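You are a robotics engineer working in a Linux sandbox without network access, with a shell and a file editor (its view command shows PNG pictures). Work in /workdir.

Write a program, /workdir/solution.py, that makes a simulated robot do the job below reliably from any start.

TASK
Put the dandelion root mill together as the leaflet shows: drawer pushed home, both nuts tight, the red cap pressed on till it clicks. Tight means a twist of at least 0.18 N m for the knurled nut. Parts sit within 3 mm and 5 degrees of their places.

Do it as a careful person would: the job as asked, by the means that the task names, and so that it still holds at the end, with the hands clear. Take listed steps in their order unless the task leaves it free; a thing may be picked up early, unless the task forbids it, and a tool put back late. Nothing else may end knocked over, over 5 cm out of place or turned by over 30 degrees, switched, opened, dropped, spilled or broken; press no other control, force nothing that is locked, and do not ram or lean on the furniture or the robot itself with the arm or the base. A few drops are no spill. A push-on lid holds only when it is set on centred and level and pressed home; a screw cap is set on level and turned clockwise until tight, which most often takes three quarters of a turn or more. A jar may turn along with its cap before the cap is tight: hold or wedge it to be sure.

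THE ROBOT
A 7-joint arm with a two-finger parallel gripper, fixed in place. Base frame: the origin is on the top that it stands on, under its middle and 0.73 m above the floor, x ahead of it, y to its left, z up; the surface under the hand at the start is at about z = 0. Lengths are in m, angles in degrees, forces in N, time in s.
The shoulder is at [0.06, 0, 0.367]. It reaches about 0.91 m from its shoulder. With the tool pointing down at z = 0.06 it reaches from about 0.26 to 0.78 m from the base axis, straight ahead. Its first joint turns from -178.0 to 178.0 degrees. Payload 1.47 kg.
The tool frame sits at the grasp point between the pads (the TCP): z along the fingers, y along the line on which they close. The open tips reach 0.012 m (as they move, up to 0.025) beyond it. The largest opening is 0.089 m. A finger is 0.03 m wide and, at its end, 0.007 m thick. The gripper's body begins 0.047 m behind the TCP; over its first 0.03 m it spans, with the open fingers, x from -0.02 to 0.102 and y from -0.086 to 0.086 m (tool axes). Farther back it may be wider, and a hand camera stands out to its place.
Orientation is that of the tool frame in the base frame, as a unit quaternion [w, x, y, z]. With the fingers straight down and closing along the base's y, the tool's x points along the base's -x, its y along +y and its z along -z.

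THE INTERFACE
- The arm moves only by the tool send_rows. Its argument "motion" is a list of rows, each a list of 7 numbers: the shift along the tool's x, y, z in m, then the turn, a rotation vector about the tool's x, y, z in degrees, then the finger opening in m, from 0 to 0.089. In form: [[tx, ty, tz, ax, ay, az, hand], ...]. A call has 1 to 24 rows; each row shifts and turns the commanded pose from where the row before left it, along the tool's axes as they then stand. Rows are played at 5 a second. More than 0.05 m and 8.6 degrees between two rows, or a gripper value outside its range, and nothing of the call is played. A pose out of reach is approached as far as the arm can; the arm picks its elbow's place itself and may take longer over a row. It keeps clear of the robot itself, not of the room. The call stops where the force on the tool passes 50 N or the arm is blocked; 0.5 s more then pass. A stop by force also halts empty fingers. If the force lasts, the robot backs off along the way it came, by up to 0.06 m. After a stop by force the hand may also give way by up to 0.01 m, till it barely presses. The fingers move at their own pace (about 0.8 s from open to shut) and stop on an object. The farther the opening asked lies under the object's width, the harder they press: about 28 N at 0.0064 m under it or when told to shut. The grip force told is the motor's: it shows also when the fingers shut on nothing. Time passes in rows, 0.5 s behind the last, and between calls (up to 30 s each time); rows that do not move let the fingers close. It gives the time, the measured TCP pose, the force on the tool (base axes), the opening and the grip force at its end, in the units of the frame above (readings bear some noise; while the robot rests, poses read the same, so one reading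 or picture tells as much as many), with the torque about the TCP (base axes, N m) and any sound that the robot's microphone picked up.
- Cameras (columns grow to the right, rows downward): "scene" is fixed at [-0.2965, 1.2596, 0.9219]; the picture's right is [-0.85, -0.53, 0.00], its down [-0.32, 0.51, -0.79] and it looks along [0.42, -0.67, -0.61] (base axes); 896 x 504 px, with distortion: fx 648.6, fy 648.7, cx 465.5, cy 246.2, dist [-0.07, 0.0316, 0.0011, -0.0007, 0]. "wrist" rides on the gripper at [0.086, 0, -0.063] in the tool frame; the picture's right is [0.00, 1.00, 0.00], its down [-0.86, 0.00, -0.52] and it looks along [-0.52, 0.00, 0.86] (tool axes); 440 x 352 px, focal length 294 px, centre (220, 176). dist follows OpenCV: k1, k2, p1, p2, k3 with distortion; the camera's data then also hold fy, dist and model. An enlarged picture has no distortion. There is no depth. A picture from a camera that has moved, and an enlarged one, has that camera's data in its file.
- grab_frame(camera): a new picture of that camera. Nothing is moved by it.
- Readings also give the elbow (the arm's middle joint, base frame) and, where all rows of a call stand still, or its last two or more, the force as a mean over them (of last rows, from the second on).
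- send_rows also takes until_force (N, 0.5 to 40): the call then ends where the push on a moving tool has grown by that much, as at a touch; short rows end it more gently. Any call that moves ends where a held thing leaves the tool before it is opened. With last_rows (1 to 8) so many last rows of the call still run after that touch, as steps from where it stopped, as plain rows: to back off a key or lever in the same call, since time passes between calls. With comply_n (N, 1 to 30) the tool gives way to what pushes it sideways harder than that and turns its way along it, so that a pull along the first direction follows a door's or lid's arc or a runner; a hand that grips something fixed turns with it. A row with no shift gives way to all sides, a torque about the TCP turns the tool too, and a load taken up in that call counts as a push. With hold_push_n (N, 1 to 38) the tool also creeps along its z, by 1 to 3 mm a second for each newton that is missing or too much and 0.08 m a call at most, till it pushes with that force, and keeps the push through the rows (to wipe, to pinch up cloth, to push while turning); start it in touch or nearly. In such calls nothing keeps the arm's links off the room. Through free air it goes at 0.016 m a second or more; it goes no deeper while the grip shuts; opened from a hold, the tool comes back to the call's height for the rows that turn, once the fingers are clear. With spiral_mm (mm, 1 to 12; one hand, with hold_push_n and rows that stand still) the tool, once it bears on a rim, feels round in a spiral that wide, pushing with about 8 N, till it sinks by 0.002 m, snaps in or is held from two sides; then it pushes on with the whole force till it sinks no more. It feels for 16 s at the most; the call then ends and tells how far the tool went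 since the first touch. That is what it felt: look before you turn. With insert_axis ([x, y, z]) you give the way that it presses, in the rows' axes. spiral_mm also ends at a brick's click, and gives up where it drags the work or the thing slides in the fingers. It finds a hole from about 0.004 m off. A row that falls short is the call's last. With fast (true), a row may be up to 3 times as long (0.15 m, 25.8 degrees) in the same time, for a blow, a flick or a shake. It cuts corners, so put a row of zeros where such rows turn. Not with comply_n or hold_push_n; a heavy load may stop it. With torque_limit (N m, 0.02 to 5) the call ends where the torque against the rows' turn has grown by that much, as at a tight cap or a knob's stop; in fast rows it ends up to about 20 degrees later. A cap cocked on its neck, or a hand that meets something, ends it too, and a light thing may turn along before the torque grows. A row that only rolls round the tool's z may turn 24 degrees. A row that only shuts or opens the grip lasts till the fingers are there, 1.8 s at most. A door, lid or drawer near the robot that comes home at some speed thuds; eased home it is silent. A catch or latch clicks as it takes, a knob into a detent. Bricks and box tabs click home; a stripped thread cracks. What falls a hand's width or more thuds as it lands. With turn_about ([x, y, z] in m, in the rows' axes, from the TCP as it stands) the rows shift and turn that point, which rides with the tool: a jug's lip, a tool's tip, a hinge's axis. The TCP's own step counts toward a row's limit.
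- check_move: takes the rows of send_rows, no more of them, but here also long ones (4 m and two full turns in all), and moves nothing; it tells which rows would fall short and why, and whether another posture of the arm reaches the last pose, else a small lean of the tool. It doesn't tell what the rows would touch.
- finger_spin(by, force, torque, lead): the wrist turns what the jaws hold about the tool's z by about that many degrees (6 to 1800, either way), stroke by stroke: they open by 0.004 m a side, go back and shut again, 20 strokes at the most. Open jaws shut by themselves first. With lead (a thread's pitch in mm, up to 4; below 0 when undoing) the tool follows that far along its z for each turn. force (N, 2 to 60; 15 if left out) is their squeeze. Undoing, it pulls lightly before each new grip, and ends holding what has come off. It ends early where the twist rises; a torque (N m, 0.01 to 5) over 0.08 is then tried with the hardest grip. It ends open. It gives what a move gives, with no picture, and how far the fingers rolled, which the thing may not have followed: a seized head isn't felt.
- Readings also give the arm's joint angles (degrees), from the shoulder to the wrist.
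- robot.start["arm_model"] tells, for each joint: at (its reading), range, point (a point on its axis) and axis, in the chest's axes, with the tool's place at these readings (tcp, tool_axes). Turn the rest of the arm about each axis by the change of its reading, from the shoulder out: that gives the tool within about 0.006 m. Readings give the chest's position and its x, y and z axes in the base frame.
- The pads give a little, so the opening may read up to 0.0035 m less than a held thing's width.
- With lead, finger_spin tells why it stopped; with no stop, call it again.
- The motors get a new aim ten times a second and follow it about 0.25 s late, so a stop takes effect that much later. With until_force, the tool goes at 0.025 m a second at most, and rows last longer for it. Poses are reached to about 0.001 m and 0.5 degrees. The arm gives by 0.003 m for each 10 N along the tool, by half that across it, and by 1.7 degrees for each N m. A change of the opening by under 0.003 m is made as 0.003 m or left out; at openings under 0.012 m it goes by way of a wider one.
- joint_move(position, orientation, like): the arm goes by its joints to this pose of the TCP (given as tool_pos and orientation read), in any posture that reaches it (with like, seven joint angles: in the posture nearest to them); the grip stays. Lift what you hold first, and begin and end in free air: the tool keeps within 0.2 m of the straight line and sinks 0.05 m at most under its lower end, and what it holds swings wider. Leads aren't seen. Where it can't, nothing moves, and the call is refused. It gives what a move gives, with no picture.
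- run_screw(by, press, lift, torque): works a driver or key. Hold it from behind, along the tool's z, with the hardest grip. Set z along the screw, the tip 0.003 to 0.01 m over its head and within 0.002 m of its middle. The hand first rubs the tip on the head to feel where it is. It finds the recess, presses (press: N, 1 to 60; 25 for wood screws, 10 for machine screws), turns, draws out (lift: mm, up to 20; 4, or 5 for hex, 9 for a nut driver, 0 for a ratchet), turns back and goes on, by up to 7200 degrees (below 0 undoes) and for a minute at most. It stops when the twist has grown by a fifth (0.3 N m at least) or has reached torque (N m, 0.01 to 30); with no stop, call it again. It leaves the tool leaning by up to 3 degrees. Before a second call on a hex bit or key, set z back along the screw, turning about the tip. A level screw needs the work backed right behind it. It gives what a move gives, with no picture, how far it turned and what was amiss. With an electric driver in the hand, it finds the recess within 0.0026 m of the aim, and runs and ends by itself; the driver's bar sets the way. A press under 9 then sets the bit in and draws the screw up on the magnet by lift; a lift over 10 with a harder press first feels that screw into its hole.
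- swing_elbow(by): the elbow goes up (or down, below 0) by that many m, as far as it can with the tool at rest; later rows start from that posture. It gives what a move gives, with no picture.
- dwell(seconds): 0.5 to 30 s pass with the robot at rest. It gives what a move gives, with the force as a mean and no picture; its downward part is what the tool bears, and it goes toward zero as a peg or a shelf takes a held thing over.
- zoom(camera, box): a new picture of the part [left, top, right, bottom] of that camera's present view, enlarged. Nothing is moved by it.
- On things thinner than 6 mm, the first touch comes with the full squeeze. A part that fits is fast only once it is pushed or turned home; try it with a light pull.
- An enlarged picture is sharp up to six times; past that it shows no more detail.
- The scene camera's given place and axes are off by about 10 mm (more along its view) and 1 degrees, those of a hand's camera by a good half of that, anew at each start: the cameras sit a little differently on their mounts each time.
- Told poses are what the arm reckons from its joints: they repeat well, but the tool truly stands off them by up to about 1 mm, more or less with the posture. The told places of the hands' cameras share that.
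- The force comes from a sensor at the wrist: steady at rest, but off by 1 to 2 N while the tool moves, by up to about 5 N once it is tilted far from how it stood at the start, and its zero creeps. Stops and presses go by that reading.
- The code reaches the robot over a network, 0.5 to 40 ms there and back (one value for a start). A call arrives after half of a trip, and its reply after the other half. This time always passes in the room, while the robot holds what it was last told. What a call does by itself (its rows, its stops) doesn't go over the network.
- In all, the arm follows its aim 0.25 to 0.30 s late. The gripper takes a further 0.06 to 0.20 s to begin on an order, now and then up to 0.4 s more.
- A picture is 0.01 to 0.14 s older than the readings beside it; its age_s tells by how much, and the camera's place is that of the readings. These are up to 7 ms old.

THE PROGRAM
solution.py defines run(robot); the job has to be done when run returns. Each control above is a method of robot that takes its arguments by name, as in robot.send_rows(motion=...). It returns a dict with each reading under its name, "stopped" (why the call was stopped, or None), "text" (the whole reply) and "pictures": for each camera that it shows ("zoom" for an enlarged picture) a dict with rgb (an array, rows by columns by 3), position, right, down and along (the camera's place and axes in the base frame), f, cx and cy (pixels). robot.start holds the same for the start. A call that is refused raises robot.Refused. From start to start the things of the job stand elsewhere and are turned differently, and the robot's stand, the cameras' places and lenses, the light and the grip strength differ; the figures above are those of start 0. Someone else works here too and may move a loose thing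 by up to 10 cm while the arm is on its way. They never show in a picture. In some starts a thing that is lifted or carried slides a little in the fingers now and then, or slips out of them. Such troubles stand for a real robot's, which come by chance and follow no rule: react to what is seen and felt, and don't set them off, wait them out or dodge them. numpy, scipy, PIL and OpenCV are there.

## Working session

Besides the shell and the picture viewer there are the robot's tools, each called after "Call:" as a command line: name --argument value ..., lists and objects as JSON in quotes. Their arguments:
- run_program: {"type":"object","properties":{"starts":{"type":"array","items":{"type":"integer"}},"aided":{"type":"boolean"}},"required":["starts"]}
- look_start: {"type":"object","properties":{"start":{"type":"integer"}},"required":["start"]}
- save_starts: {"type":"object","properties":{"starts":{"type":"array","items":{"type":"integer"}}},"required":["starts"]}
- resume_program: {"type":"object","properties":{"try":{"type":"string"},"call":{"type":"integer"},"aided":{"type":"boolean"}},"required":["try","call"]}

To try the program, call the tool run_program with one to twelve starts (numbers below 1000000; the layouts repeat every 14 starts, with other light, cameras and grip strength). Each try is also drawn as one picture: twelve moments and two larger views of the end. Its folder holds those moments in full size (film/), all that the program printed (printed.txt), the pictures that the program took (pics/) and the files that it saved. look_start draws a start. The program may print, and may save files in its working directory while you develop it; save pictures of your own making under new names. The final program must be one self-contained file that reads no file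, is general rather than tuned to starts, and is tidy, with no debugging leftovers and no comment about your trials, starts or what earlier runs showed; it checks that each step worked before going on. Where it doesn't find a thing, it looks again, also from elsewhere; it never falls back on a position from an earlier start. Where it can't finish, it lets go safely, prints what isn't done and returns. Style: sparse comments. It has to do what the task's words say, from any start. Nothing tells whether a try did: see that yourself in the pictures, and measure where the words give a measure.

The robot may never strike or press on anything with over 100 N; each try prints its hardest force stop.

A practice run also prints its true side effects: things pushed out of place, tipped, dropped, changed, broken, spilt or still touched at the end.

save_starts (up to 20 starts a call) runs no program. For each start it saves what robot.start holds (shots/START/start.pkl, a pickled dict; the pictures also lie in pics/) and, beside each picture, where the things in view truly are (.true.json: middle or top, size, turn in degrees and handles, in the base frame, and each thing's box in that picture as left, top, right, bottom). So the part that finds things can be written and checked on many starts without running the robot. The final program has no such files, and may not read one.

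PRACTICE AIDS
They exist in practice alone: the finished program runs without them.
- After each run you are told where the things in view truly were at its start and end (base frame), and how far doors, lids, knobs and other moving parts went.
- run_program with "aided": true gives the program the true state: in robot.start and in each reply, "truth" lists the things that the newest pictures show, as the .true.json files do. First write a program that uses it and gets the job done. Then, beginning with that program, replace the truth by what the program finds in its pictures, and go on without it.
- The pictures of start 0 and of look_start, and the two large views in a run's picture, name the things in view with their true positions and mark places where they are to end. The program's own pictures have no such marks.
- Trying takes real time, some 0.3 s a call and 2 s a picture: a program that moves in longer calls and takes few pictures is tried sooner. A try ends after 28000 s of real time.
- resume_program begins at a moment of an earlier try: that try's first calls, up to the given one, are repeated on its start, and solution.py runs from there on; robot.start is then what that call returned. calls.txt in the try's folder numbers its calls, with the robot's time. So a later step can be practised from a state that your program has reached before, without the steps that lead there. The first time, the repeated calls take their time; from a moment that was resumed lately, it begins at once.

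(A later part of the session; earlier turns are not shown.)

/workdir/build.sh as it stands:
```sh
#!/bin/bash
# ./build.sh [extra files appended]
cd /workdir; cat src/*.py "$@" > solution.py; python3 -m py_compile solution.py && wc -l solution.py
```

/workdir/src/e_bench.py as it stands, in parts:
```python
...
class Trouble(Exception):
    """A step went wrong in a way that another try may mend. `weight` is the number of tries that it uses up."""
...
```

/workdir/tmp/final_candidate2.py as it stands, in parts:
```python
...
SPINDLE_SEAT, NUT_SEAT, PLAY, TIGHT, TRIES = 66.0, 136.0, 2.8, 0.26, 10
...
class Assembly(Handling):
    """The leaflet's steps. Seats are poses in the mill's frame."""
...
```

Call:
run_program --starts '[106,107,108,109,110,111,112,113,114,115,116,117]'

```text
start 106: the program ran to its end; ended at 921 s after 366 calls; force stops 0; side effects: none; picture: runs/047_start106/film.png
truly, at the start (base frame, m): grounds drawer middle [0.26, 0.197, 0.024], turned 49.0 degrees; ring burr middle [0.708, 0.286, 0.011], turned 110.0 degrees; burr spindle middle [0.592, 0.387, 0.073], turned -8.0 degrees; mill hopper middle [0.155, 0.322, 0.023], turned 87.0 degrees; bearing bridge middle [0.516, 0.122, 0.01], turned 40.0 degrees; spacer collar middle [0.2, 0.452, 0.008], turned 154.0 degrees; mill crank middle [0.733, 0.38, 0.017], turned -151.0 degrees; knurled nut middle [0.429, 0.177, 0.008], turned 67.0 degrees; knurled nut middle [0.645, 0.254, 0.008], turned 45.0 degrees; spindle cap middle [0.29, 0.41, 0.009], turned -101.0 degrees; spindle holder middle [0.592, 0.387, 0.01], turned -8.0 degrees
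truly, at the end (base frame, m): grounds drawer middle [0.421, 0.353, 0.034], turned 0.0 degrees; ring burr middle [0.42, 0.372, 0.085], turned 120.0 degrees; burr spindle middle [0.42, 0.372, 0.127], turned 90.0 degrees; mill hopper middle [0.419, 0.373, 0.105], turned 65.0 degrees; bearing bridge middle [0.42, 0.371, 0.138], turned 0.0 degrees; spacer collar middle [0.42, 0.371, 0.156], turned 130.0 degrees; mill crank middle [0.461, 0.372, 0.178], turned 0.0 degrees; knurled nut middle [0.467, 0.372, 0.143], turned 34.0 degrees; knurled nut middle [0.373, 0.372, 0.144], turned 80.0 degrees; spindle cap middle [0.421, 0.372, 0.188], turned 145.0 degrees; spindle holder middle [0.593, 0.387, 0.01], turned -8.0 degrees; mill leaflet middle [0.718, 0.572, 0.133], turned 4.0 degrees
The mill is put together.

start 107: the program ran to its end; ended at 1024 s after 441 calls; force stops 0; side effects: none; picture: runs/047_start107/film.png
truly, at the start (base frame, m): grounds drawer middle [0.226, 0.147, 0.024], turned -5.0 degrees; ring burr middle [0.44, 0.084, 0.011], turned -134.0 degrees; burr spindle middle [0.506, 0.32, 0.073], turned 14.0 degrees; mill hopper middle [0.207, 0.459, 0.023], turned 161.0 degrees; bearing bridge middle [0.616, 0.196, 0.01], turned 156.0 degrees; spacer collar middle [0.206, 0.278, 0.008], turned 143.0 degrees; mill crank middle [0.656, 0.393, 0.017], turned 9.0 degrees; knurled nut middle [0.507, 0.408, 0.008], turned -74.0 degrees; knurled nut middle [0.755, 0.27, 0.008], turned 158.0 degrees; spindle cap middle [0.054, 0.464, 0.009], turned -179.0 degrees
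truly, at the end (base frame, m): grounds drawer middle [0.37, 0.303, 0.034], turned 0.0 degrees; ring burr middle [0.37, 0.322, 0.085], turned -120.0 degrees; burr spindle middle [0.37, 0.322, 0.127], turned 90.0 degrees; mill hopper middle [0.371, 0.322, 0.105], turned 130.0 degrees; bearing bridge middle [0.369, 0.322, 0.138], turned 180.0 degrees; spacer collar middle [0.37, 0.322, 0.156], turned 123.0 degrees; mill crank middle [0.41, 0.322, 0.179], turned 0.0 degrees; knurled nut middle [0.323, 0.322, 0.144], turned -25.0 degrees; knurled nut middle [0.417, 0.322, 0.144], turned 163.0 degrees; spindle cap middle [0.37, 0.322, 0.188], turned 128.0 degrees; spindle holder middle [0.506, 0.319, 0.01], turned 14.0 degrees; mill leaflet middle [0.645, 0.544, 0.133], turned 1.0 degrees
The mill is put together.

start 108: the program ran to its end; ended at 925 s after 352 calls; force stops 0; side effects: none; picture: runs/047_start108/film.png
truly, at the start (base frame, m): grounds drawer middle [0.227, 0.271, 0.024], turned 105.0 degrees; ring burr middle [0.491, 0.18, 0.011], turned 143.0 degrees; burr spindle middle [0.6, 0.393, 0.073], turned 16.0 degrees; mill hopper middle [0.24, 0.393, 0.023], turned 72.0 degrees; bearing bridge middle [0.713, 0.277, 0.01], turned -180.0 degrees; spacer collar middle [0.338, 0.207, 0.008], turned -161.0 degrees; mill crank middle [0.397, 0.525, 0.017], turned -123.0 degrees; knurled nut middle [0.564, 0.302, 0.008], turned 66.0 degrees; knurled nut middle [0.674, 0.109, 0.008], turned 155.0 degrees; spindle cap middle [0.397, 0.115, 0.009], turned -65.0 degrees; lettuce sign middle [-0.025, 0.359, 0.038], turned 0.0 degrees; flower sign middle [-0.025, 0.415, 0.038], turned 0.0 degrees
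truly, at the end (base frame, m): grounds drawer middle [0.419, 0.353, 0.034], turned 0.0 degrees; ring burr middle [0.42, 0.372, 0.085], turned 180.0 degrees; burr spindle middle [0.42, 0.372, 0.127], turned 90.0 degrees; mill hopper middle [0.419, 0.372, 0.105], turned 45.0 degrees; bearing bridge middle [0.419, 0.372, 0.138], turned 179.0 degrees; spacer collar middle [0.419, 0.372, 0.156], turned -151.0 degrees; mill crank middle [0.46, 0.373, 0.179], turned 0.0 degrees; knurled nut middle [0.373, 0.372, 0.144], turned 140.0 degrees; knurled nut middle [0.467, 0.372, 0.143], turned 141.0 degrees; spindle cap middle [0.42, 0.372, 0.188], turned -32.0 degrees; spindle holder middle [0.6, 0.394, 0.01], turned 16.0 degrees
The mill is put together.

start 109: the program ran to its end; ended at 961 s after 420 calls; force stops 0; side effects: none; picture: runs/047_start109/film.png
truly, at the start (base frame, m): grounds drawer middle [0.149, 0.271, 0.024], turned 37.0 degrees; ring burr middle [0.493, 0.284, 0.011], turned -93.0 degrees; burr spindle middle [0.511, 0.366, 0.073], turned 13.0 degrees; mill hopper middle [0.212, 0.429, 0.023], turned -81.0 degrees; bearing bridge middle [0.437, 0.178, 0.01], turned -31.0 degrees; spacer collar middle [0.323, 0.248, 0.008], turned -126.0 degrees; mill crank middle [0.542, 0.063, 0.017], turned 74.0 degrees; knurled nut middle [0.719, 0.202, 0.008], turned 76.0 degrees; knurled nut middle [0.707, 0.334, 0.008], turned -82.0 degrees; spindle cap middle [0.348, 0.157, 0.009], turned 35.0 degrees
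truly, at the end (base frame, m): grounds drawer middle [0.37, 0.353, 0.034], turned 0.0 degrees; ring burr middle [0.37, 0.372, 0.085], turned 0.0 degrees; burr spindle middle [0.37, 0.372, 0.127], turned 90.0 degrees; mill hopper middle [0.371, 0.372, 0.105], turned -110.0 degrees; bearing bridge middle [0.37, 0.372, 0.138], turned -1.0 degrees; spacer collar middle [0.37, 0.372, 0.156], turned -6.0 degrees; mill crank middle [0.41, 0.372, 0.179], turned 0.0 degrees; knurled nut middle [0.323, 0.372, 0.144], turned -174.0 degrees; knurled nut middle [0.417, 0.372, 0.143], turned -106.0 degrees; spindle cap middle [0.37, 0.372, 0.188], turned 46.0 degrees; spindle holder middle [0.51, 0.366, 0.01], turned 13.0 degrees; mill leaflet middle [0.654, 0.598, 0.133], turned 0.0 degrees
The mill is put together.

start 110: the program ran to its end; ended at 1060 s after 460 calls; force stops 0; side effects: none; picture: runs/047_start110/film.png
truly, at the start (base frame, m): grounds drawer middle [0.07, 0.446, 0.024], turned -109.0 degrees; ring burr middle [0.499, 0.216, 0.011], turned 161.0 degrees; burr spindle middle [0.451, 0.399, 0.073], turned 2.0 degrees; mill hopper middle [0.195, 0.409, 0.023], turned -12.0 degrees; bearing bridge middle [0.62, 0.213, 0.01], turned -36.0 degrees; spacer collar middle [0.329, 0.157, 0.008], turned 59.0 degrees; mill crank middle [0.559, 0.374, 0.017], turned 130.0 degrees; knurled nut middle [0.713, 0.344, 0.008], turned 156.0 degrees; knurled nut middle [0.343, 0.213, 0.008], turned 17.0 degrees; spindle cap middle [0.046, 0.286, 0.009], turned 92.0 degrees
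truly, at the end (base frame, m): grounds drawer middle [0.32, 0.353, 0.034], turned 0.0 degrees; ring burr middle [0.32, 0.372, 0.085], turned 180.0 degrees; burr spindle middle [0.32, 0.372, 0.127], turned 90.0 degrees; mill hopper middle [0.321, 0.372, 0.105], turned 15.0 degrees; bearing bridge middle [0.32, 0.372, 0.138], turned 0.0 degrees; spacer collar middle [0.32, 0.372, 0.156], turned 88.0 degrees; mill crank middle [0.361, 0.372, 0.178], turned 0.0 degrees; knurled nut middle [0.367, 0.372, 0.144], turned -91.0 degrees; knurled nut middle [0.273, 0.372, 0.144], turned 55.0 degrees; spindle cap middle [0.321, 0.372, 0.188], turned 67.0 degrees; spindle holder middle [0.451, 0.399, 0.01], turned 2.0 degrees; mill leaflet middle [0.635, 0.583, 0.133], turned 3.0 degrees
the right nut: the arm didn't get where it was sent (stopped in row 4: the held thing left the tool; the commanded pose is now the measured one)
the right nut: the arm didn't get where it was sent (stopped in row 4: the held thing left the tool; the commanded pose is now the measured one)
The mill is put together.

start 111: the program ran to its end; ended at 1225 s after 519 calls; force stops 0; side effects: none; picture: runs/047_start111/film.png
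truly, at the start (base frame, m): grounds drawer middle [0.202, 0.278, 0.024], turned 10.0 degrees; ring burr middle [0.515, 0.22, 0.011], turned -55.0 degrees; burr spindle middle [0.585, 0.355, 0.073], turned 6.0 degrees; mill hopper middle [0.105, 0.402, 0.023], turned 147.0 degrees; bearing bridge middle [0.794, 0.266, 0.01], turned -93.0 degrees; spacer collar middle [0.491, 0.122, 0.008], turned 95.0 degrees; mill crank middle [0.748, 0.401, 0.017], turned 139.0 degrees; knurled nut middle [0.647, 0.277, 0.008], turned -13.0 degrees; knurled nut middle [0.314, 0.219, 0.008], turned -118.0 degrees; spindle cap middle [0.053, 0.259, 0.009], turned -56.0 degrees; spindle holder middle [0.585, 0.355, 0.01], turned 6.0 degrees
truly, at the end (base frame, m): grounds drawer middle [0.42, 0.353, 0.034], turned 0.0 degrees; ring burr middle [0.42, 0.372, 0.085], turned -60.0 degrees; burr spindle middle [0.42, 0.372, 0.127], turned 89.0 degrees; mill hopper middle [0.419, 0.373, 0.105], turned 101.0 degrees; bearing bridge middle [0.419, 0.373, 0.138], turned -180.0 degrees; spacer collar middle [0.419, 0.372, 0.156], turned 123.0 degrees; mill crank middle [0.46, 0.372, 0.179], turned -1.0 degrees; knurled nut middle [0.373, 0.372, 0.144], turned -146.0 degrees; knurled nut middle [0.467, 0.372, 0.144], turned -118.0 degrees; spindle cap middle [0.419, 0.372, 0.188], turned -103.0 degrees; spindle holder middle [0.585, 0.355, 0.01], turned 6.0 degrees; mill leaflet middle [0.726, 0.591, 0.133], turned 0.0 degrees
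the left nut: the arm didn't get where it was sent (stopped in row 6: the held thing left the tool; the commanded pose is now the measured one)
the left nut: the nut wasn't gripped
the left nut: the arm didn't get where it was sent (stopped in row 9: the held thing left the tool; the commanded pose is now the measured one)
the crank: the arm didn't get where it was sent (stopped in row 4: the held thing left the tool; the commanded pose is now the measured one)
The mill is put together.

start 112: the program ran to its end; ended at 1073 s after 484 calls; force stops 0; side effects: none; picture: runs/047_start112/film.png
truly, at the start (base frame, m): grounds drawer middle [0.231, 0.592, 0.024], turned 56.0 degrees; ring burr middle [0.293, 0.183, 0.011], turned 175.0 degrees; burr spindle middle [0.494, 0.381, 0.073], turned -105.0 degrees; mill hopper middle [0.486, 0.571, 0.023], turned -77.0 degrees; bearing bridge middle [0.397, 0.141, 0.01], turned -107.0 degrees; spacer collar middle [0.268, 0.701, 0.008], turned -103.0 degrees; mill crank middle [0.192, 0.334, 0.017], turned 146.0 degrees; knurled nut middle [0.203, 0.099, 0.008], turned -96.0 degrees; knurled nut middle [0.289, 0.113, 0.008], turned 96.0 degrees; spindle cap middle [0.357, 0.721, 0.009], turned 24.0 degrees; mill leaflet middle [0.55, 0.075, 0.133], turned -89.0 degrees
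truly, at the end (base frame, m): grounds drawer middle [0.353, 0.43, 0.034], turned -90.0 degrees; ring burr middle [0.372, 0.43, 0.085], turned -150.0 degrees; burr spindle middle [0.372, 0.43, 0.127], turned -91.0 degrees; mill hopper middle [0.372, 0.431, 0.105], turned -73.0 degrees; bearing bridge middle [0.371, 0.431, 0.138], turned 90.0 degrees; spacer collar middle [0.372, 0.431, 0.156], turned -117.0 degrees; mill crank middle [0.372, 0.39, 0.179], turned -90.0 degrees; knurled nut middle [0.372, 0.383, 0.144], turned -103.0 degrees; knurled nut middle [0.372, 0.477, 0.144], turned -148.0 degrees; spindle cap middle [0.372, 0.43, 0.188], turned 15.0 degrees; spindle holder middle [0.494, 0.38, 0.01], turned -105.0 degrees; mill leaflet middle [0.55, 0.075, 0.133], turned -89.0 degrees
the bridge: the arm didn't get where it was sent (stopped in row 11: the held thing left the tool; the commanded pose is now the measured one)
the left nut: the nut wasn't gripped
the right nut: the arm didn't get where it was sent (stopped in row 6: the held thing left the tool; the commanded pose is now the measured one)
The mill is put together.

start 113: the program ran to its end; ended at 978 s after 382 calls; force stops 0; side effects: none; picture: runs/047_start113/film.png
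truly, at the start (base frame, m): grounds drawer middle [0.369, 0.299, 0.024], turned -109.0 degrees; ring burr middle [0.697, -0.23, 0.011], turned 21.0 degrees; burr spindle middle [0.628, 0.07, 0.073], turned -40.0 degrees; mill hopper middle [0.337, 0.011, 0.023], turned -75.0 degrees; bearing bridge middle [0.711, -0.062, 0.01], turned -50.0 degrees; spacer collar middle [0.467, 0.17, 0.008], turned 42.0 degrees; mill crank middle [0.526, -0.263, 0.017], turned -32.0 degrees; knurled nut middle [0.38, -0.057, 0.008], turned -6.0 degrees; knurled nut middle [0.604, -0.358, 0.008], turned 124.0 degrees; spindle cap middle [0.423, -0.097, 0.009], turned 25.0 degrees
truly, at the end (base frame, m): grounds drawer middle [0.512, -0.012, 0.034], turned -45.0 degrees; ring burr middle [0.525, 0.002, 0.085], turned 15.0 degrees; burr spindle middle [0.524, 0.002, 0.127], turned -136.0 degrees; mill hopper middle [0.525, 0.001, 0.105], turned -74.0 degrees; bearing bridge middle [0.524, 0.002, 0.138], turned -46.0 degrees; spacer collar middle [0.525, 0.002, 0.156], turned 14.0 degrees; mill crank middle [0.552, -0.028, 0.179], turned -46.0 degrees; knurled nut middle [0.491, 0.035, 0.144], turned 53.0 degrees; knurled nut middle [0.558, -0.032, 0.143], turned -68.0 degrees; spindle cap middle [0.524, 0.001, 0.188], turned 40.0 degrees; spindle holder middle [0.627, 0.069, 0.01], turned -40.0 degrees; mill leaflet middle [0.891, -0.054, 0.133], turned -45.0 degrees
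the drawer in its slot: the drawer wasn't gripped
The mill is put together.

start 114: the program ran to its end; ended at 906 s after 372 calls; force stops 0; side effects: none; picture: runs/047_start114/film.png
truly, at the start (base frame, m): grounds drawer middle [0.312, 0.133, 0.024], turned 157.0 degrees; ring burr middle [0.772, 0.16, 0.011], turned -78.0 degrees; burr spindle middle [0.538, 0.352, 0.073], turned 7.0 degrees; mill hopper middle [0.16, 0.406, 0.023], turned 25.0 degrees; bearing bridge middle [0.531, 0.239, 0.01], turned 28.0 degrees; spacer collar middle [0.008, 0.283, 0.008], turned -77.0 degrees; mill crank middle [0.654, 0.368, 0.017], turned 119.0 degrees; knurled nut middle [0.692, 0.239, 0.008], turned -32.0 degrees; knurled nut middle [0.466, 0.101, 0.008], turned -10.0 degrees; spindle cap middle [0.088, 0.31, 0.009], turned 91.0 degrees
truly, at the end (base frame, m): grounds drawer middle [0.37, 0.353, 0.034], turned 0.0 degrees; ring burr middle [0.37, 0.372, 0.085], turned -60.0 degrees; burr spindle middle [0.37, 0.372, 0.127], turned 90.0 degrees; mill hopper middle [0.37, 0.373, 0.105], turned -9.0 degrees; bearing bridge middle [0.369, 0.372, 0.138], turned -1.0 degrees; spacer collar middle [0.369, 0.372, 0.156], turned -121.0 degrees; mill crank middle [0.41, 0.372, 0.179], turned 0.0 degrees; knurled nut middle [0.417, 0.372, 0.144], turned -36.0 degrees; knurled nut middle [0.323, 0.372, 0.144], turned 33.0 degrees; spindle cap middle [0.37, 0.372, 0.188], turned 58.0 degrees; spindle holder middle [0.538, 0.352, 0.01], turned 7.0 degrees; mill leaflet middle [0.686, 0.56, 0.133], turned 1.0 degrees
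The mill is put together.

start 115: the program ran to its end; ended at 1527 s after 1024 calls; force stops 0; side effects: none; picture: runs/047_start115/film.png
truly, at the start (base frame, m): grounds drawer middle [0.25, 0.336, 0.024], turned 127.0 degrees; ring burr middle [0.571, 0.224, 0.011], turned -25.0 degrees; burr spindle middle [0.598, 0.385, 0.073], turned 1.0 degrees; mill hopper middle [0.303, 0.204, 0.023], turned -88.0 degrees; bearing bridge middle [0.578, 0.119, 0.01], turned 152.0 degrees; spacer collar middle [0.217, 0.494, 0.008], turned 68.0 degrees; mill crank middle [0.317, 0.493, 0.017], turned 175.0 degrees; knurled nut middle [0.38, 0.205, 0.008], turned 122.0 degrees; knurled nut middle [0.481, 0.207, 0.008], turned 30.0 degrees; spindle cap middle [0.136, 0.363, 0.009], turned -124.0 degrees; lettuce sign middle [-0.025, 0.359, 0.038], turned 0.0 degrees
truly, at the end (base frame, m): grounds drawer middle [0.42, 0.353, 0.034], turned 0.0 degrees; ring burr middle [0.42, 0.372, 0.085], turned 0.0 degrees; burr spindle middle [0.42, 0.372, 0.127], turned 90.0 degrees; mill hopper middle [0.389, 0.233, 0.036], turned -45.0 degrees; bearing bridge middle [0.578, 0.119, 0.01], turned 152.0 degrees; spacer collar middle [0.217, 0.494, 0.008], turned 68.0 degrees; mill crank middle [0.317, 0.493, 0.017], turned 175.0 degrees; spindle cap middle [0.136, 0.363, 0.009], turned -124.0 degrees
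the hopper: the arm didn't get where it was sent (stopped in row 6: the held thing left the tool; the commanded pose is now the measured one)
the hopper: the hopper can't be reached
the hopper: the hopper can't be reached
the hopper: the hopper can't be reached
the hopper: the hopper can't be reached
the hopper: the hopper can't be reached
the hopper: the hopper can't be reached
the hopper: the hopper can't be reached
the hopper: the hopper can't be reached
the hopper: the hopper can't be reached
Not done: the hopper; the bridge; the left nut; the left nut run down; the right nut; both nuts tight; the collar; the crank; the cap; the cap pressed on; the crank in line with the bridge

start 116: the program ran to its end; ended at 959 s after 385 calls; force stops 0; side effects: none; picture: runs/047_start116/film.png
truly, at the start (base frame, m): grounds drawer middle [0.354, 0.533, 0.024], turned 5.0 degrees; ring burr middle [0.637, 0.113, 0.011], turned 99.0 degrees; burr spindle middle [0.551, 0.416, 0.073], turned -5.0 degrees; mill hopper middle [0.225, 0.424, 0.023], turned 166.0 degrees; bearing bridge middle [0.54, 0.207, 0.01], turned -153.0 degrees; spacer collar middle [0.296, 0.159, 0.008], turned -76.0 degrees; mill crank middle [0.657, 0.357, 0.017], turned -55.0 degrees; knurled nut middle [0.444, 0.233, 0.008], turned 124.0 degrees; knurled nut middle [0.763, 0.243, 0.008], turned -100.0 degrees; spindle cap middle [0.422, 0.188, 0.009], turned -32.0 degrees; spindle holder middle [0.551, 0.416, 0.01], turned -5.0 degrees
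truly, at the end (base frame, m): grounds drawer middle [0.421, 0.353, 0.034], turned 0.0 degrees; ring burr middle [0.42, 0.372, 0.085], turned 120.0 degrees; burr spindle middle [0.42, 0.372, 0.127], turned 0.0 degrees; mill hopper middle [0.421, 0.372, 0.105], turned 142.0 degrees; bearing bridge middle [0.419, 0.372, 0.138], turned 180.0 degrees; spacer collar middle [0.419, 0.372, 0.156], turned -60.0 degrees; mill crank middle [0.46, 0.372, 0.179], turned 0.0 degrees; knurled nut middle [0.373, 0.372, 0.144], turned -33.0 degrees; knurled nut middle [0.467, 0.372, 0.144], turned -77.0 degrees; spindle cap middle [0.42, 0.372, 0.188], turned 51.0 degrees; spindle holder middle [0.551, 0.416, 0.01], turned -5.0 degrees; mill leaflet middle [0.707, 0.579, 0.133], turned 5.0 degrees
The mill is put together.

start 117: the program ran to its end; ended at 961 s after 411 calls; force stops 0; side effects: none; picture: runs/047_start117/film.png
truly, at the start (base frame, m): grounds drawer middle [0.344, -0.14, 0.024], turned -20.0 degrees; ring burr middle [0.707, -0.331, 0.011], turned 6.0 degrees; burr spindle middle [0.73, -0.197, 0.073], turned -53.0 degrees; mill hopper middle [0.487, 0.059, 0.023], turned 35.0 degrees; bearing bridge middle [0.608, -0.325, 0.01], turned 33.0 degrees; spacer collar middle [0.336, 0.081, 0.008], turned 151.0 degrees; mill crank middle [0.534, -0.216, 0.017], turned -58.0 degrees; knurled nut middle [0.459, -0.091, 0.008], turned 116.0 degrees; knurled nut middle [0.488, -0.257, 0.008], turned 131.0 degrees; spindle cap middle [0.552, 0.156, 0.009], turned 58.0 degrees
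truly, at the end (base frame, m): grounds drawer middle [0.582, -0.083, 0.034], turned -45.0 degrees; ring burr middle [0.596, -0.069, 0.085], turned 75.0 degrees; burr spindle middle [0.595, -0.069, 0.127], turned -46.0 degrees; mill hopper middle [0.597, -0.069, 0.105], turned 12.0 degrees; bearing bridge middle [0.595, -0.069, 0.138], turned -45.0 degrees; spacer collar middle [0.595, -0.069, 0.156], turned 120.0 degrees; mill crank middle [0.623, -0.098, 0.179], turned -46.0 degrees; knurled nut middle [0.629, -0.102, 0.143], turned -180.0 degrees; knurled nut middle [0.562, -0.036, 0.144], turned -179.0 degrees; spindle cap middle [0.595, -0.069, 0.188], turned 31.0 degrees; spindle holder middle [0.73, -0.197, 0.01], turned -53.0 degrees; mill leaflet middle [0.89, -0.078, 0.133], turned -41.0 degrees
the ring burr: the ring burr wasn't gripped
The mill is put together.
```

```bash
cd /workdir && md5sum solution.py && ls runs/047_start115 runs/047_start115/film && ls runs/047_start115/pics | wc -l && head -c 600 runs/047_start115/calls.txt && grep -n "left the tool" runs/047_start115/calls.txt | cut -c1-200 | head
```

```text
811b3d96f5e968392d83c4b963873efd  solution.py
runs/047_start115:
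calls.txt
film
film.png
pics
printed.txt
solution.py

runs/047_start115/film:
00_0s.png
01_30s.png
02_65s.png
03_127s.png
04_188s.png
05_238s.png
06_390s.png
07_530s.png
08_794s.png
09_1059s.png
10_1402s.png
11_1527s.png
1042
1 0.1 s grab_frame
2 17.4 s send_rows
3 18.4 s dwell
4 18.4 s grab_frame
5 24.4 s send_rows
6 25.4 s dwell
7 25.5 s grab_frame
8 30.2 s send_rows
9 31.3 s dwell
10 31.3 s grab_frame
11 35.7 s send_rows
12 36.7 s dwell
13 36.8 s grab_frame
14 41.3 s send_rows
15 42.7 s swing_elbow
16 43.7 s dwell
17 43.8 s grab_frame
18 49.2 s send_rows
19 50.2 s dwell
20 52.0 s send_rows
21 52.0 s zoom
22 52.0 s zoom
23 52.1 s zoom
24 52.1 s zoom
25 54.6 s send_rows
26 55.6 s dwell
27 56.4 s send_rows
28 56.4 s zoom
29 56.4 s zoom
30 56.5 s zoom
31 56.5 s zoom
32 59.1 s send_rows
33 60.1 s dwell
34 60.9 s send
```

View /workdir/runs/047_start115/film.png

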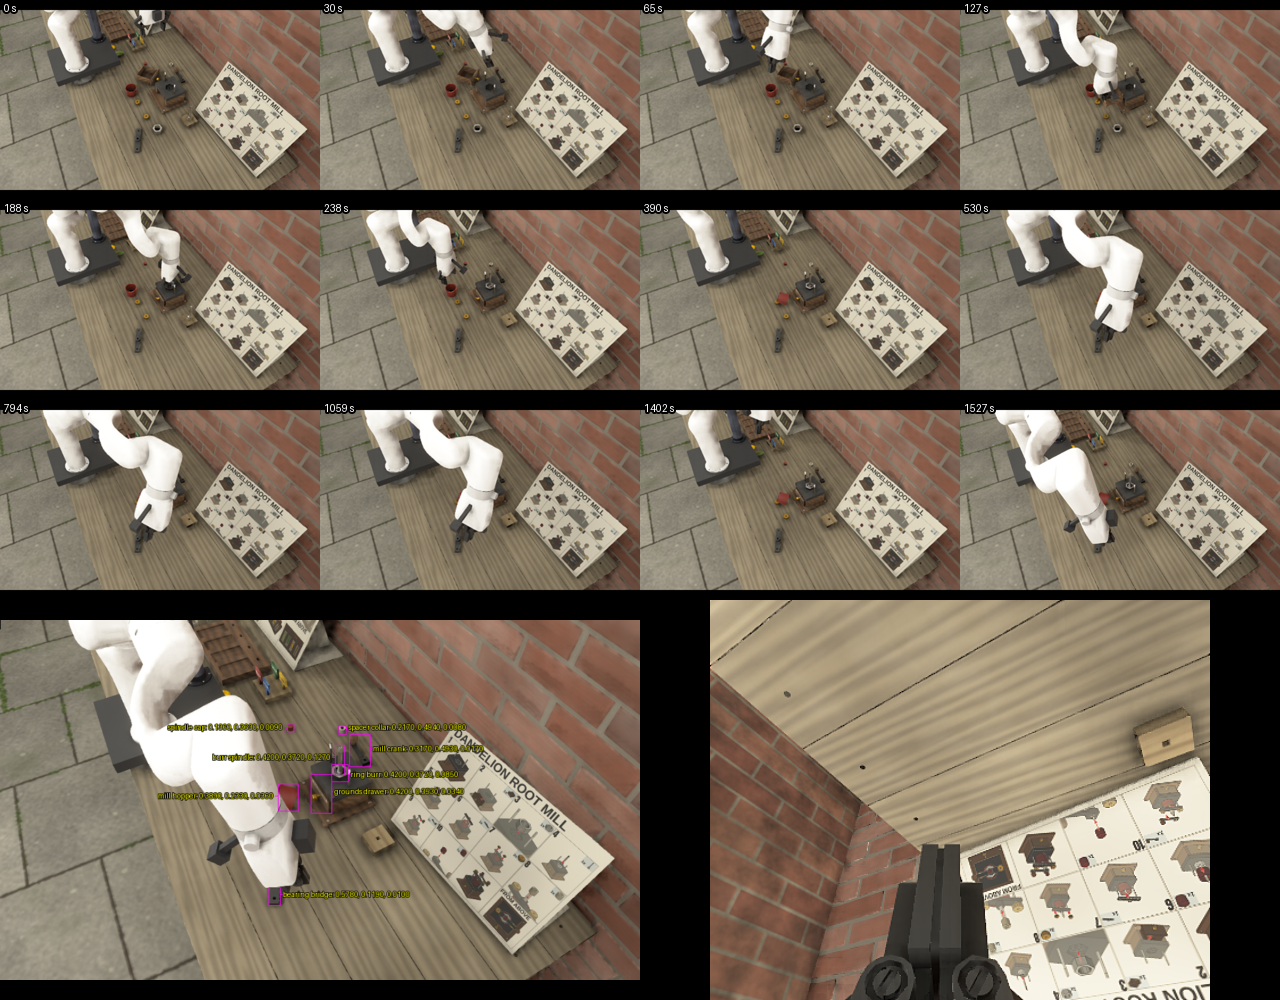

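```bash
cd /workdir && ls runs/047_start115/pics | sed -n '1,4p;100,150p' | tr '\n' ' '; sed -n 150,215p runs/047_start115/calls.txt | tr '\n' ';'; cat mont.py | head -30; cat tmp/offline.py | head -60
```

```text
000_scene.json 000_scene.png 000_wrist.json 000_wrist.png 1032_zoom.png 1033_zoom.json 1033_zoom.png 1034_zoom.json 1034_zoom.png 1038_zoom.json 1038_zoom.png 1039_zoom.json 1039_zoom.png 1040_zoom.json 1040_zoom.png 1041_zoom.json 1041_zoom.png 1047_zoom.json 1047_zoom.png 1048_zoom.json 1048_zoom.png 1049_zoom.json 1049_zoom.png 1050_zoom.json 1050_zoom.png 1054_zoom.json 1054_zoom.png 1055_zoom.json 1055_zoom.png 1056_zoom.json 1056_zoom.png 1057_zoom.json 1057_zoom.png 1061_zoom.json 1061_zoom.png 1062_zoom.json 1062_zoom.png 1063_zoom.json 1063_zoom.png 1064_zoom.json 1064_zoom.png 1068_zoom.json 1068_zoom.png 1069_zoom.json 1069_zoom.png 106_zoom.json 106_zoom.png 1070_zoom.json 1070_zoom.png 1071_zoom.json 1071_zoom.png 116_zoom.json 116_zoom.png 117_wrist.json 117_wrist.png 150 257.4 s zoom;151 257.5 s zoom;152 269.3 s send_rows;153 270.3 s dwell;154 271.1 s send_rows;155 271.1 s zoom;156 271.1 s zoom;157 271.2 s zoom;158 271.2 s zoom;159 273.7 s send_rows;160 274.7 s dwell;161 275.5 s send_rows;162 275.5 s zoom;163 275.5 s zoom;164 275.6 s zoom;165 275.6 s zoom;166 278.9 s send_rows;167 279.9 s dwell;168 280.7 s send_rows;169 280.7 s zoom;170 280.7 s zoom;171 280.7 s zoom;172 280.8 s zoom;173 312.8 s send_rows;174 313.8 s dwell;175 314.6 s send_rows;176 314.6 s zoom;177 314.6 s zoom;178 314.6 s zoom;179 314.7 s zoom;180 317.1 s send_rows;181 318.1 s dwell;182 318.9 s send_rows;183 318.9 s zoom;184 319.0 s zoom;185 319.0 s zoom;186 319.0 s zoom;187 320.9 s send_rows;188 322.8 s joint_move;189 325.4 s send_rows;190 326.4 s dwell;191 327.2 s send_rows;192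 327.2 s zoom;193 327.2 s zoom;194 327.3 s zoom;195 327.3 s zoom;196 329.8 s send_rows;197 330.8 s dwell;198 331.6 s send_rows;199 331.6 s zoom;200 331.6 s zoom;201 331.6 s zoom;202 331.7 s zoom;203 334.3 s send_rows;204 335.2 s swing_elbow;205 336.2 s dwell;206 337.0 s send_rows;207 337.0 s zoom;208 337.0 s zoom;209 337.1 s zoom;210 337.1 s zoom;211 369.0 s send_rows;212 370.1 s swing_elbow;213 371.2 s dwell;214 371.9 s send_rows;215 372.0 s zoom;import sys, cv2, numpy as np
def mont(files, out, cols=3, w=None):
    ims=[cv2.imread(f) if isinstance(f,str) else f for f in files]
    if w:
        ims=[cv2.resize(i,(w,int(i.shape[0]*w/i.shape[1])),interpolation=cv2.INTER_AREA if w<i.shape[1] else cv2.INTER_CUBIC) for i in ims]
    H=max(i.shape[0] for i in ims); W=max(i.shape[1] for i in ims)
    rows=(len(ims)+cols-1)//cols
    o=np.zeros((rows*H,cols*W,3),np.uint8)
    for k,i in enumerate(ims):
        r,c=divmod(k,cols); o[r*H:r*H+i.shape[0],c*W:c*W+i.shape[1]]=i
        if isinstance(files[k],str):
            t='/'.join(files[k].split('/')[-3:]).replace('pics/','').replace('.png','')
            cv2.putText(o,t,(c*W+3,r*H+12),0,0.4,(0,255,0),1)
    cv2.imwrite(out,o)
if __name__=='__main__':
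    mont(sys.argv[4:],sys.argv[1],int(sys.argv[2]),int(sys.argv[3]) or None)
import pickle, sys, glob, numpy as np, os
_cwd=os.getcwd(); os.chdir('/tmp')
exec(''.join(open(f).read() for f in sorted(glob.glob('/workdir/src/*.py')))+open('/workdir/tmp/log.py').read())
os.chdir(_cwd)
def state(run,n):
    d=glob.glob(f'/workdir/runs/{run}*')[0]; s=pickle.load(open(d+'/log.pkl','rb'))['states'][n]
    class R:
        start=dict(pickle.load(open('/workdir/shots/0/start.pkl','rb')),**s['start']); Refused=Exception
    A=Assembly(R()); _restore(A,s); return A
```

```bash
cd /workdir && cat > tmp/v.py <<'P'
from PIL import Image
im = Image.open('runs/047_start115/film/06_390s.png'); print(im.size)
w,h = im.size
im.crop((int(w*.33),int(h*.33),int(w*.62),int(h*.65))).resize((1000,620), Image.LANCZOS).save('tmp/v115.png')
P
./py tmp/v.py
```

```text
(640, 400)
```

View /workdir/tmp/v115.png

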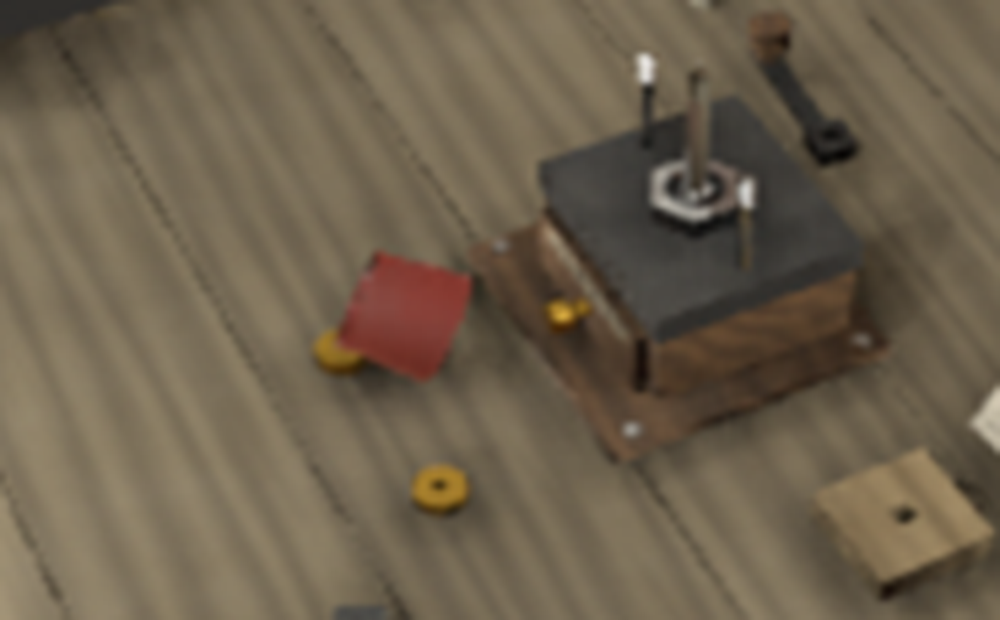

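```bash
cd /workdir && ls tmp/*.py | tr '\n' ' '; echo; grep -ln "fingers(" tmp/*.py | tr '\n' ' '; echo; sed -n 130,150p runs/047_start115/calls.txt | tr '\n' ';'; cat > tmp/stop_hopper.py <<'P'
_i3 = Assembly.__init__
def _i4(self, robot):
    global TRIES
    _i3(self, robot); TRIES = 2
    names = [n for n, _ in self.todo]
    def halt(): raise Trouble("dev stop", 20)
    self.todo[names.index("the bridge")] = ("the bridge", halt)
Assembly.__init__ = _i4
P
./build.sh tmp/log.py tmp/stop_hopper.py
```

```text
tmp/b_models_before_crank.py tmp/c1.py tmp/c2.py tmp/c3.py tmp/c4.py tmp/c5.py tmp/cal0.py tmp/cmp.py tmp/col.py tmp/d2.py tmp/d3.py tmp/d4.py tmp/d5.py tmp/d6.py tmp/d7.py tmp/d8.py tmp/d9.py tmp/dead.py tmp/det.py tmp/drop.py tmp/e1.py tmp/e2.py tmp/e3.py tmp/e4.py tmp/e5.py tmp/e6.py tmp/e7.py tmp/e8.py tmp/ed.py tmp/f1.py tmp/f2.py tmp/feas.py tmp/feas2.py tmp/final_candidate1.py tmp/final_candidate2.py tmp/fuzz.py tmp/fz2.py tmp/h1.py tmp/h2.py tmp/l1.py tmp/l2.py tmp/l3.py tmp/l4.py tmp/l5.py tmp/l6.py tmp/lay.py tmp/leaf.py tmp/log.py tmp/m1.py tmp/m2.py tmp/m3.py tmp/m4.py tmp/marg.py tmp/mem.py tmp/n1.py tmp/noscene.py tmp/offline.py tmp/photo.py tmp/photos.py tmp/q1.py tmp/q2.py tmp/q3.py tmp/r1.py tmp/resume.py tmp/s1.py tmp/s2.py tmp/s3.py tmp/s4.py tmp/s5.py tmp/t.py tmp/t1.py tmp/t2.py tmp/t3.py tmp/tip.py tmp/topple.py tmp/twist.py tmp/v.py tmp/x.py tmp/y.py 
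tmp/final_candidate1.py tmp/final_candidate2.py tmp/fuzz.py tmp/photos.py tmp/tip.py tmp/topple.py tmp/twist.py 
130 232.8 s dwell;131 232.8 s zoom;132 235.6 s send_rows;133 236.7 s dwell;134 238.0 s send_rows;135 238.1 s zoom;136 239.1 s send_rows;137 240.4 s send_rows;138 243.4 s send_rows;139 245.1 s send_rows;140 246.3 s send_rows;141 248.6 s send_rows;142 249.7 s dwell;143 251.7 s send_rows;144 252.9 s joint_move;145 255.0 s send_rows;146 256.0 s dwell;147 257.4 s send_rows;148 257.4 s zoom;149 257.4 s zoom;150 257.4 s zoom;2062 solution.py
```

Call:
run_program --starts '[115]'

```text
start 115: the program ran to its end; ended at 308 s after 181 calls; force stops 0; side effects: none; picture: runs/048_start115/film.png
truly, at the start (base frame, m): grounds drawer middle [0.25, 0.336, 0.024], turned 127.0 degrees; ring burr middle [0.571, 0.224, 0.011], turned -25.0 degrees; burr spindle middle [0.598, 0.385, 0.073], turned 1.0 degrees; mill hopper middle [0.303, 0.204, 0.023], turned -88.0 degrees; bearing bridge middle [0.578, 0.119, 0.01], turned 152.0 degrees; spacer collar middle [0.217, 0.494, 0.008], turned 68.0 degrees; mill crank middle [0.317, 0.493, 0.017], turned 175.0 degrees; knurled nut middle [0.38, 0.205, 0.008], turned 122.0 degrees; knurled nut middle [0.481, 0.207, 0.008], turned 30.0 degrees; spindle cap middle [0.136, 0.363, 0.009], turned -124.0 degrees; lettuce sign middle [-0.025, 0.359, 0.038], turned 0.0 degrees
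truly, at the end (base frame, m): grounds drawer middle [0.42, 0.353, 0.034], turned 0.0 degrees; ring burr middle [0.42, 0.372, 0.085], turned 60.0 degrees; burr spindle middle [0.42, 0.372, 0.127], turned 90.0 degrees; mill hopper middle [0.42, 0.373, 0.105], turned -84.0 degrees; bearing bridge middle [0.578, 0.119, 0.01], turned 152.0 degrees; spacer collar middle [0.217, 0.494, 0.008], turned 68.0 degrees; mill crank middle [0.317, 0.493, 0.017], turned 175.0 degrees; knurled nut middle [0.38, 0.205, 0.008], turned 122.0 degrees; knurled nut middle [0.481, 0.207, 0.008], turned 30.0 degrees; spindle cap middle [0.136, 0.363, 0.009], turned -124.0 degrees; spindle holder middle [0.598, 0.384, 0.01], turned 1.0 degrees
the ring burr: the ring burr wasn't gripped
the bridge: dev stop
Not done: the bridge; the left nut; the left nut run down; the right nut; both nuts tight; the collar; the crank; the cap; the cap pressed on; the crank in line with the bridge
```

```bash
cd /workdir && cat tmp/drop.py; echo ------; cat tmp/topple.py; echo ------; grep "==" runs/048_start115/log.txt; ls runs/047_start115/pics | grep zoom.png | sort -n | sed -n 20,60p | tr '\n' ' '; cat runs/047_start115/pics/$(ls runs/047_start115/pics | grep zoom.json | sort -n | sed -n 40p); cat devlib.py | head -70
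```

```text
# ======== dev fault injection
_RNG = None; _DROP = dict(armed=False, done=set())
_lift = Assembly.lift
def _lift2(self):
    global _RNG
    if _RNG is None: _RNG = np.random.default_rng(int(abs(self.mount[:3, 3].sum()) * 1e4))
    _lift(self); t = self.held
    if t not in _DROP['done']:
        _DROP['done'].add(t); _DROP['armed'] = _RNG.random() < _CHANCE.get(t.kind.name, 0.5)
Assembly.lift = _lift2
_send = Arm.send
def _send2(self, rows, **options):
    if not (_DROP['armed'] and len(rows) > 5 and not options): return _send(self, rows, **options)
    _DROP['armed'] = False; k = int(_RNG.integers(3, min(14, len(rows) - 2))); A = _S['A']
    motion = [[float(v) for v in (*row, (self.opening if j < k else min(89, self.opening + 25)) / 1000)] for j, row in enumerate(rows[:k + 3])]
    self.read(self.robot.send_rows(motion=motion)); self.aim = self.pose; _send(self, [[0] * 6])
    _log('DROPPED', A.held.kind.name, apply(inverse(A.mill.pose), self.pose[:3, 3])); self.stopped = 'dropped'
Arm.send = _send2
_find = Assembly.find
_NM = {'hopper': 'mill hopper', 'bridge': 'bearing bridge', 'nut': 'knurled nut', 'collar': 'spacer collar', 'cap': 'spindle cap', 'crank': 'mill crank', 'spindle': 'burr spindle', 'ring burr': 'ring burr', 'drawer': 'grounds drawer'}
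def _find2(self, things, near=None):
    _find(self, things, near)
    if len(things) == 1:
        self.robot.grab_frame(camera='scene'); t = _S.get('truth') or []; t = t['things'] if isinstance(t, dict) else t
        for x in t:
            if x['name'] == _NM.get(things[0].kind.name): _log('    truth', apply(inverse(self.mill.pose), np.array(x['centre']) * 1000), 'tilt', x.get('tilt'), '| mine', None if things[0].pose is None else apply(inverse(self.mill.pose), things[0].middle))
Assembly.find = _find2
_CHANCE = {'spindle': 0.8, 'hopper': 0.7, 'bridge': 0.7, 'ring burr': 0.7, 'nut': 0.25, 'drawer': 0.5}
------

def _topple(A):
    arm = A.arm; shots = []
    spots = iter([(-150, -270), (-40, -290), (70, -280), (-210, -170), (170, -230), (-90, -190), (40, -170), (-250, -60)])
    for thing in (A.hopper, A.burr, A.bridge, A.nuts[0], A.collar, A.cap, A.spindle):
        try:
            grips = [Grip((0, 0, 10), 21, (90, 270))] if thing is A.bridge else thing.kind.grips
            if not A.take(thing, lambda: A.best_grasp(thing, grips, (0,))):
                A.shift(thing); A.take(thing, lambda: A.best_grasp(thing, grips, (0,)))
            A.lift()
            best = None
            for pose in A.free_spots(thing):
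                place = apply(pose, thing.model.middle) * (1, 1, 0)
                for side in range(0, 360, 30):
                    tool = tool_down(place + UP * (50 if thing in (A.hopper, A.spindle) else 42), side, -78)
                    tool = shifted(tool, (place - apply(tool @ A.hold, thing.model.middle)) * (1, 1, 0))
                    if all(arm.chain.solve(raised(tool, k)) is not None for k in (0, 120)) and A.room(tool, 60, hold=(thing, A.hold)) > 30:
                        best = tool; break
                if best is not None: break
            A.travel(raised(best, 100)); arm.move(best, step=8, until_force=5)
            A.held = None; arm.fingers(A.width + 15); arm.move(raised(arm.aim @ at(z=-30), 120), step=15); arm.rest()
            thing.pose = at(*place); _log('toppled', thing.kind.name, place, arm.joints)
        except Exception: _log(_tb.format_exc())
    names = {'mill hopper': A.hopper, 'ring burr': A.burr, 'bearing bridge': A.bridge, 'knurled nut': A.nuts[0], 'spacer collar': A.collar, 'spindle cap': A.cap, 'burr spindle': A.spindle}
    A.straighten(); _STATES[_S['n']] = _pk.loads(_pk.dumps(_state(A))); _log('== toppled')
    def things(): t = _S['truth']; return t['things'] if isinstance(t, dict) else t
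    for name, thing in names.items():
        near = thing.pose[:3, 3]; arm.fingers(0)
        A.look_at(near, (330, 380), (-25, -15, 0, 15)); v = A.mosaic(); A.picture()
        c = [t for t in things() if t['name'] == name]
        if not c: _log('not in view', name); continue
        t = min(c, key=lambda t: np.linalg.norm(np.array(t['centre']) * 1000 - near)); c = np.array(t['centre']) * 1000
        _log(name, {k: t[k] for k in ('centre', 'yaw', 'tilt', 'foot_top_z')}, 'off', c - near)
        shots.append(dict(name=name, truth=t, far=True, pic=dict(v.picture), tool=arm.pose, gap=arm.gap))
        arm.fingers(60); b = arm.chain.bearing(c); ball = Model([Round(thing.model.radius + 8, 0, 20)])
        for turn, pitch in ((0, 0), (90, -30), (-100, 15)):
            if A.look_at(c, (190, 230), (pitch, 0), [b + turn + k for k in (0, 20, -20)]):
                v = A.picture(ball, at(*c[:2]), 8); shots.append(dict(name=name, truth=t, far=False, pic=dict(v.picture), tool=arm.pose, gap=arm.gap))
    _pk.dump(dict(shots=shots, mount=A.mount, colour=A.colour), open('lying.pkl', 'wb'))
_i2 = Assembly.__init__
def _i3(self, robot):
    _i2(self, robot); self.todo = self.todo[:2] + [('topple', lambda: _topple(self))]
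Assembly.__init__ = _i3
------
0 == finding the mill (t=0 real=0)
17 == finding the parts (t=39 real=48)
53 == the drawer in its slot (t=66 real=105)
76 == the drawer pushed home (t=139 real=164)
86 == the ring burr (t=158 real=180)
97 == the ring burr (t=176 real=193)
129 == the spindle (t=220 real=241)
152 == the hopper (t=256 real=276)
061_zoom.png 068_zoom.png 080_zoom.png 101_zoom.png 106_zoom.png 116_zoom.png 126_zoom.png 131_zoom.png 141_zoom.png 153_zoom.png 158_zoom.png 172_zoom.png 173_zoom.png 174_zoom.png 175_zoom.png 180_zoom.png 181_zoom.png 182_zoom.png 183_zoom.png 187_zoom.png 188_zoom.png 189_zoom.png 190_zoom.png 194_zoom.png 195_zoom.png 196_zoom.png 197_zoom.png 202_zoom.png 203_zoom.png 204_zoom.png 205_zoom.png 209_zoom.png 210_zoom.png 211_zoom.png 212_zoom.png 218_zoom.png 219_zoom.png 220_zoom.png 221_zoom.png 226_zoom.png 227_zoom.png {"position": [0.314, 0.4158, 0.3284], "right": [0.864, -0.5035, -0.0042], "down": [-0.5005, -0.8596, 0.103], "along": [-0.0555, -0.0869, -0.9947], "f": 587.5, "cx": 0.0, "cy": 352.0, "age_s": 0.036}import cv2; cv2.setNumThreads(1)
import pickle, cv2, numpy as np, glob, json, time, sys
for _f in ['src/a_geom.py','src/b_models.py','src/c_vision.py']:
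    try: exec(compile(open('/workdir/'+_f).read(),_f,'exec'))
    except FileNotFoundError: pass
from mont import mont
np.set_printoptions(precision=2,suppress=True,linewidth=200)
def draw(view, items, k=2):
    im=np.clip(view.image-20,0,255).astype(np.uint8)[:,:,::-1]
    im=cv2.resize(im,None,fx=k,fy=k,interpolation=cv2.INTER_CUBIC)
    for model,pose in items:
        t=Trace(view,model,pose,[o for o in items if o[0] is not model])
        if len(t.points)<2: continue
        t.match(pose,0.6)
        for p,ok in zip(view.project(apply(pose,t.points)),t.agrees(pose)):
            cv2.circle(im,tuple(np.round(((p+.5)*k-.5)*8).astype(int)),8,(0,255,0) if ok else (255,0,255),-1,cv2.LINE_AA,3)
    return im
def fitdims(make, dims, pose, views, free, mount=None, reach=(3,3,2,1.2,.8,.6,.6), freedom=FLAT):
    """fit model dimensions: match at fixed correspondences via nearest model point shift"""
    dims=dict(dims)
    from scipy.spatial import cKDTree
    for r in reach:
        m=make(dims)
        tr=[t for t in (Trace(v,m,pose) for v in views) if len(t.points)>5]
        for t in tr: t.match(pose,r)
        shifts=[]
        for key in free:
            d2=dict(dims); d2[key]+=0.01; m2=make(d2); row=[]
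            for t in tr:
                e=apply(inverse(pose),t.view.eye)
                P=np.vstack([s.edges(e,m.step)[0] for s in m2.solids]+[s.edges(None,m.step)[0] for s in m2.holes])
                dd,i=cKDTree(P).query(t.points); row.append((P[i]-t.points)/0.01*(dd<0.05)[:,None])
            shifts.append(row)
        base=[t.points.copy() for t in tr]
        def res(d):
            out=[]
            for j,t in enumerate(tr):
                t.points=base[j]+sum(d[12+k]*shifts[k][j] for k in range(len(free)))
                out.append(t.errors(pose@frame(d[:3],d[3:6]),t.view.pose@frame(d[6:9],d[9:12])))
            return np.concatenate(out)
        x=solve(res,tr,np.zeros(12+len(free)),list(freedom)+([5,5,5,1,1,1] if mount is not None else [1e-4]*6)+[2]*len(free))
        pose=pose@frame(x[:3],x[3:6])
        if mount is not None: mount[:]=mount@frame(x[6:9],x[9:12])
        for k,key in enumerate(free): dims[key]+=x[12+k]
    print({k:round(float(v),2) for k,v in dims.items()}, pose[:3,3], rotvec(pose))
    return dims,pose

def start(i): return pickle.load(open(f'shots/{i}/start.pkl','rb'))

NAMES={'grounds drawer':DRAWER,'ring burr':BURR,'burr spindle':SPINDLE,'mill hopper':HOPPER,'bearing bridge':BRIDGE,'spacer collar':COLLAR,'mill crank':CRANK,'knurled nut':NUT,'spindle cap':CAP}
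def truth(i):
    out=[]
    for t in json.load(open(f'/workdir/shots/{i}/pics/000_scene.true.json'))['things']:
        k=NAMES.get(t['name'])
        if k is None: continue
        p=at(t['centre'][0]*1000,t['centre'][1]*1000,0,t['yaw'])
        if k is DRAWER: p=p@at(0,-32)
        if k is CRANK: p=p@at(-39.5,0)
        if k is SPINDLE: k=HOLDER
        out.append((k,p))
    return out
def surveys():
    for d in sorted(glob.glob('/workdir/runs/00[89]_start*'))+['/workdir/runs/007_start0']:
        i=int(d.split('start')[1]); L=pickle.load(open(d+'/log.pkl','rb')); n=L.get('n',4)
        vs=[View(l['pic'],L['mount'],[(finger_screen(round(l['gap'])),l['pose'])]) for l in L['log']]
        yield i,L,vs[:n],vs[n:n+5]
KINDS=[DRAWER,HOLDER,HOPPER,BRIDGE,CRANK,BURR,NUT,COLLAR,CAP]
def load(run):
    d=glob.glob(f'/workdir/runs/{run}*')[0]; L=pickle.load(open(d+'/log.pkl','rb')); L['layout']=int(d.split('start')[1])%14
    L['views']={e['n']:View(e['pic'],L['mount'],[(finger_screen(round(e['gap'])),e['tool'])]) for e in L.get('extra',[])}
```

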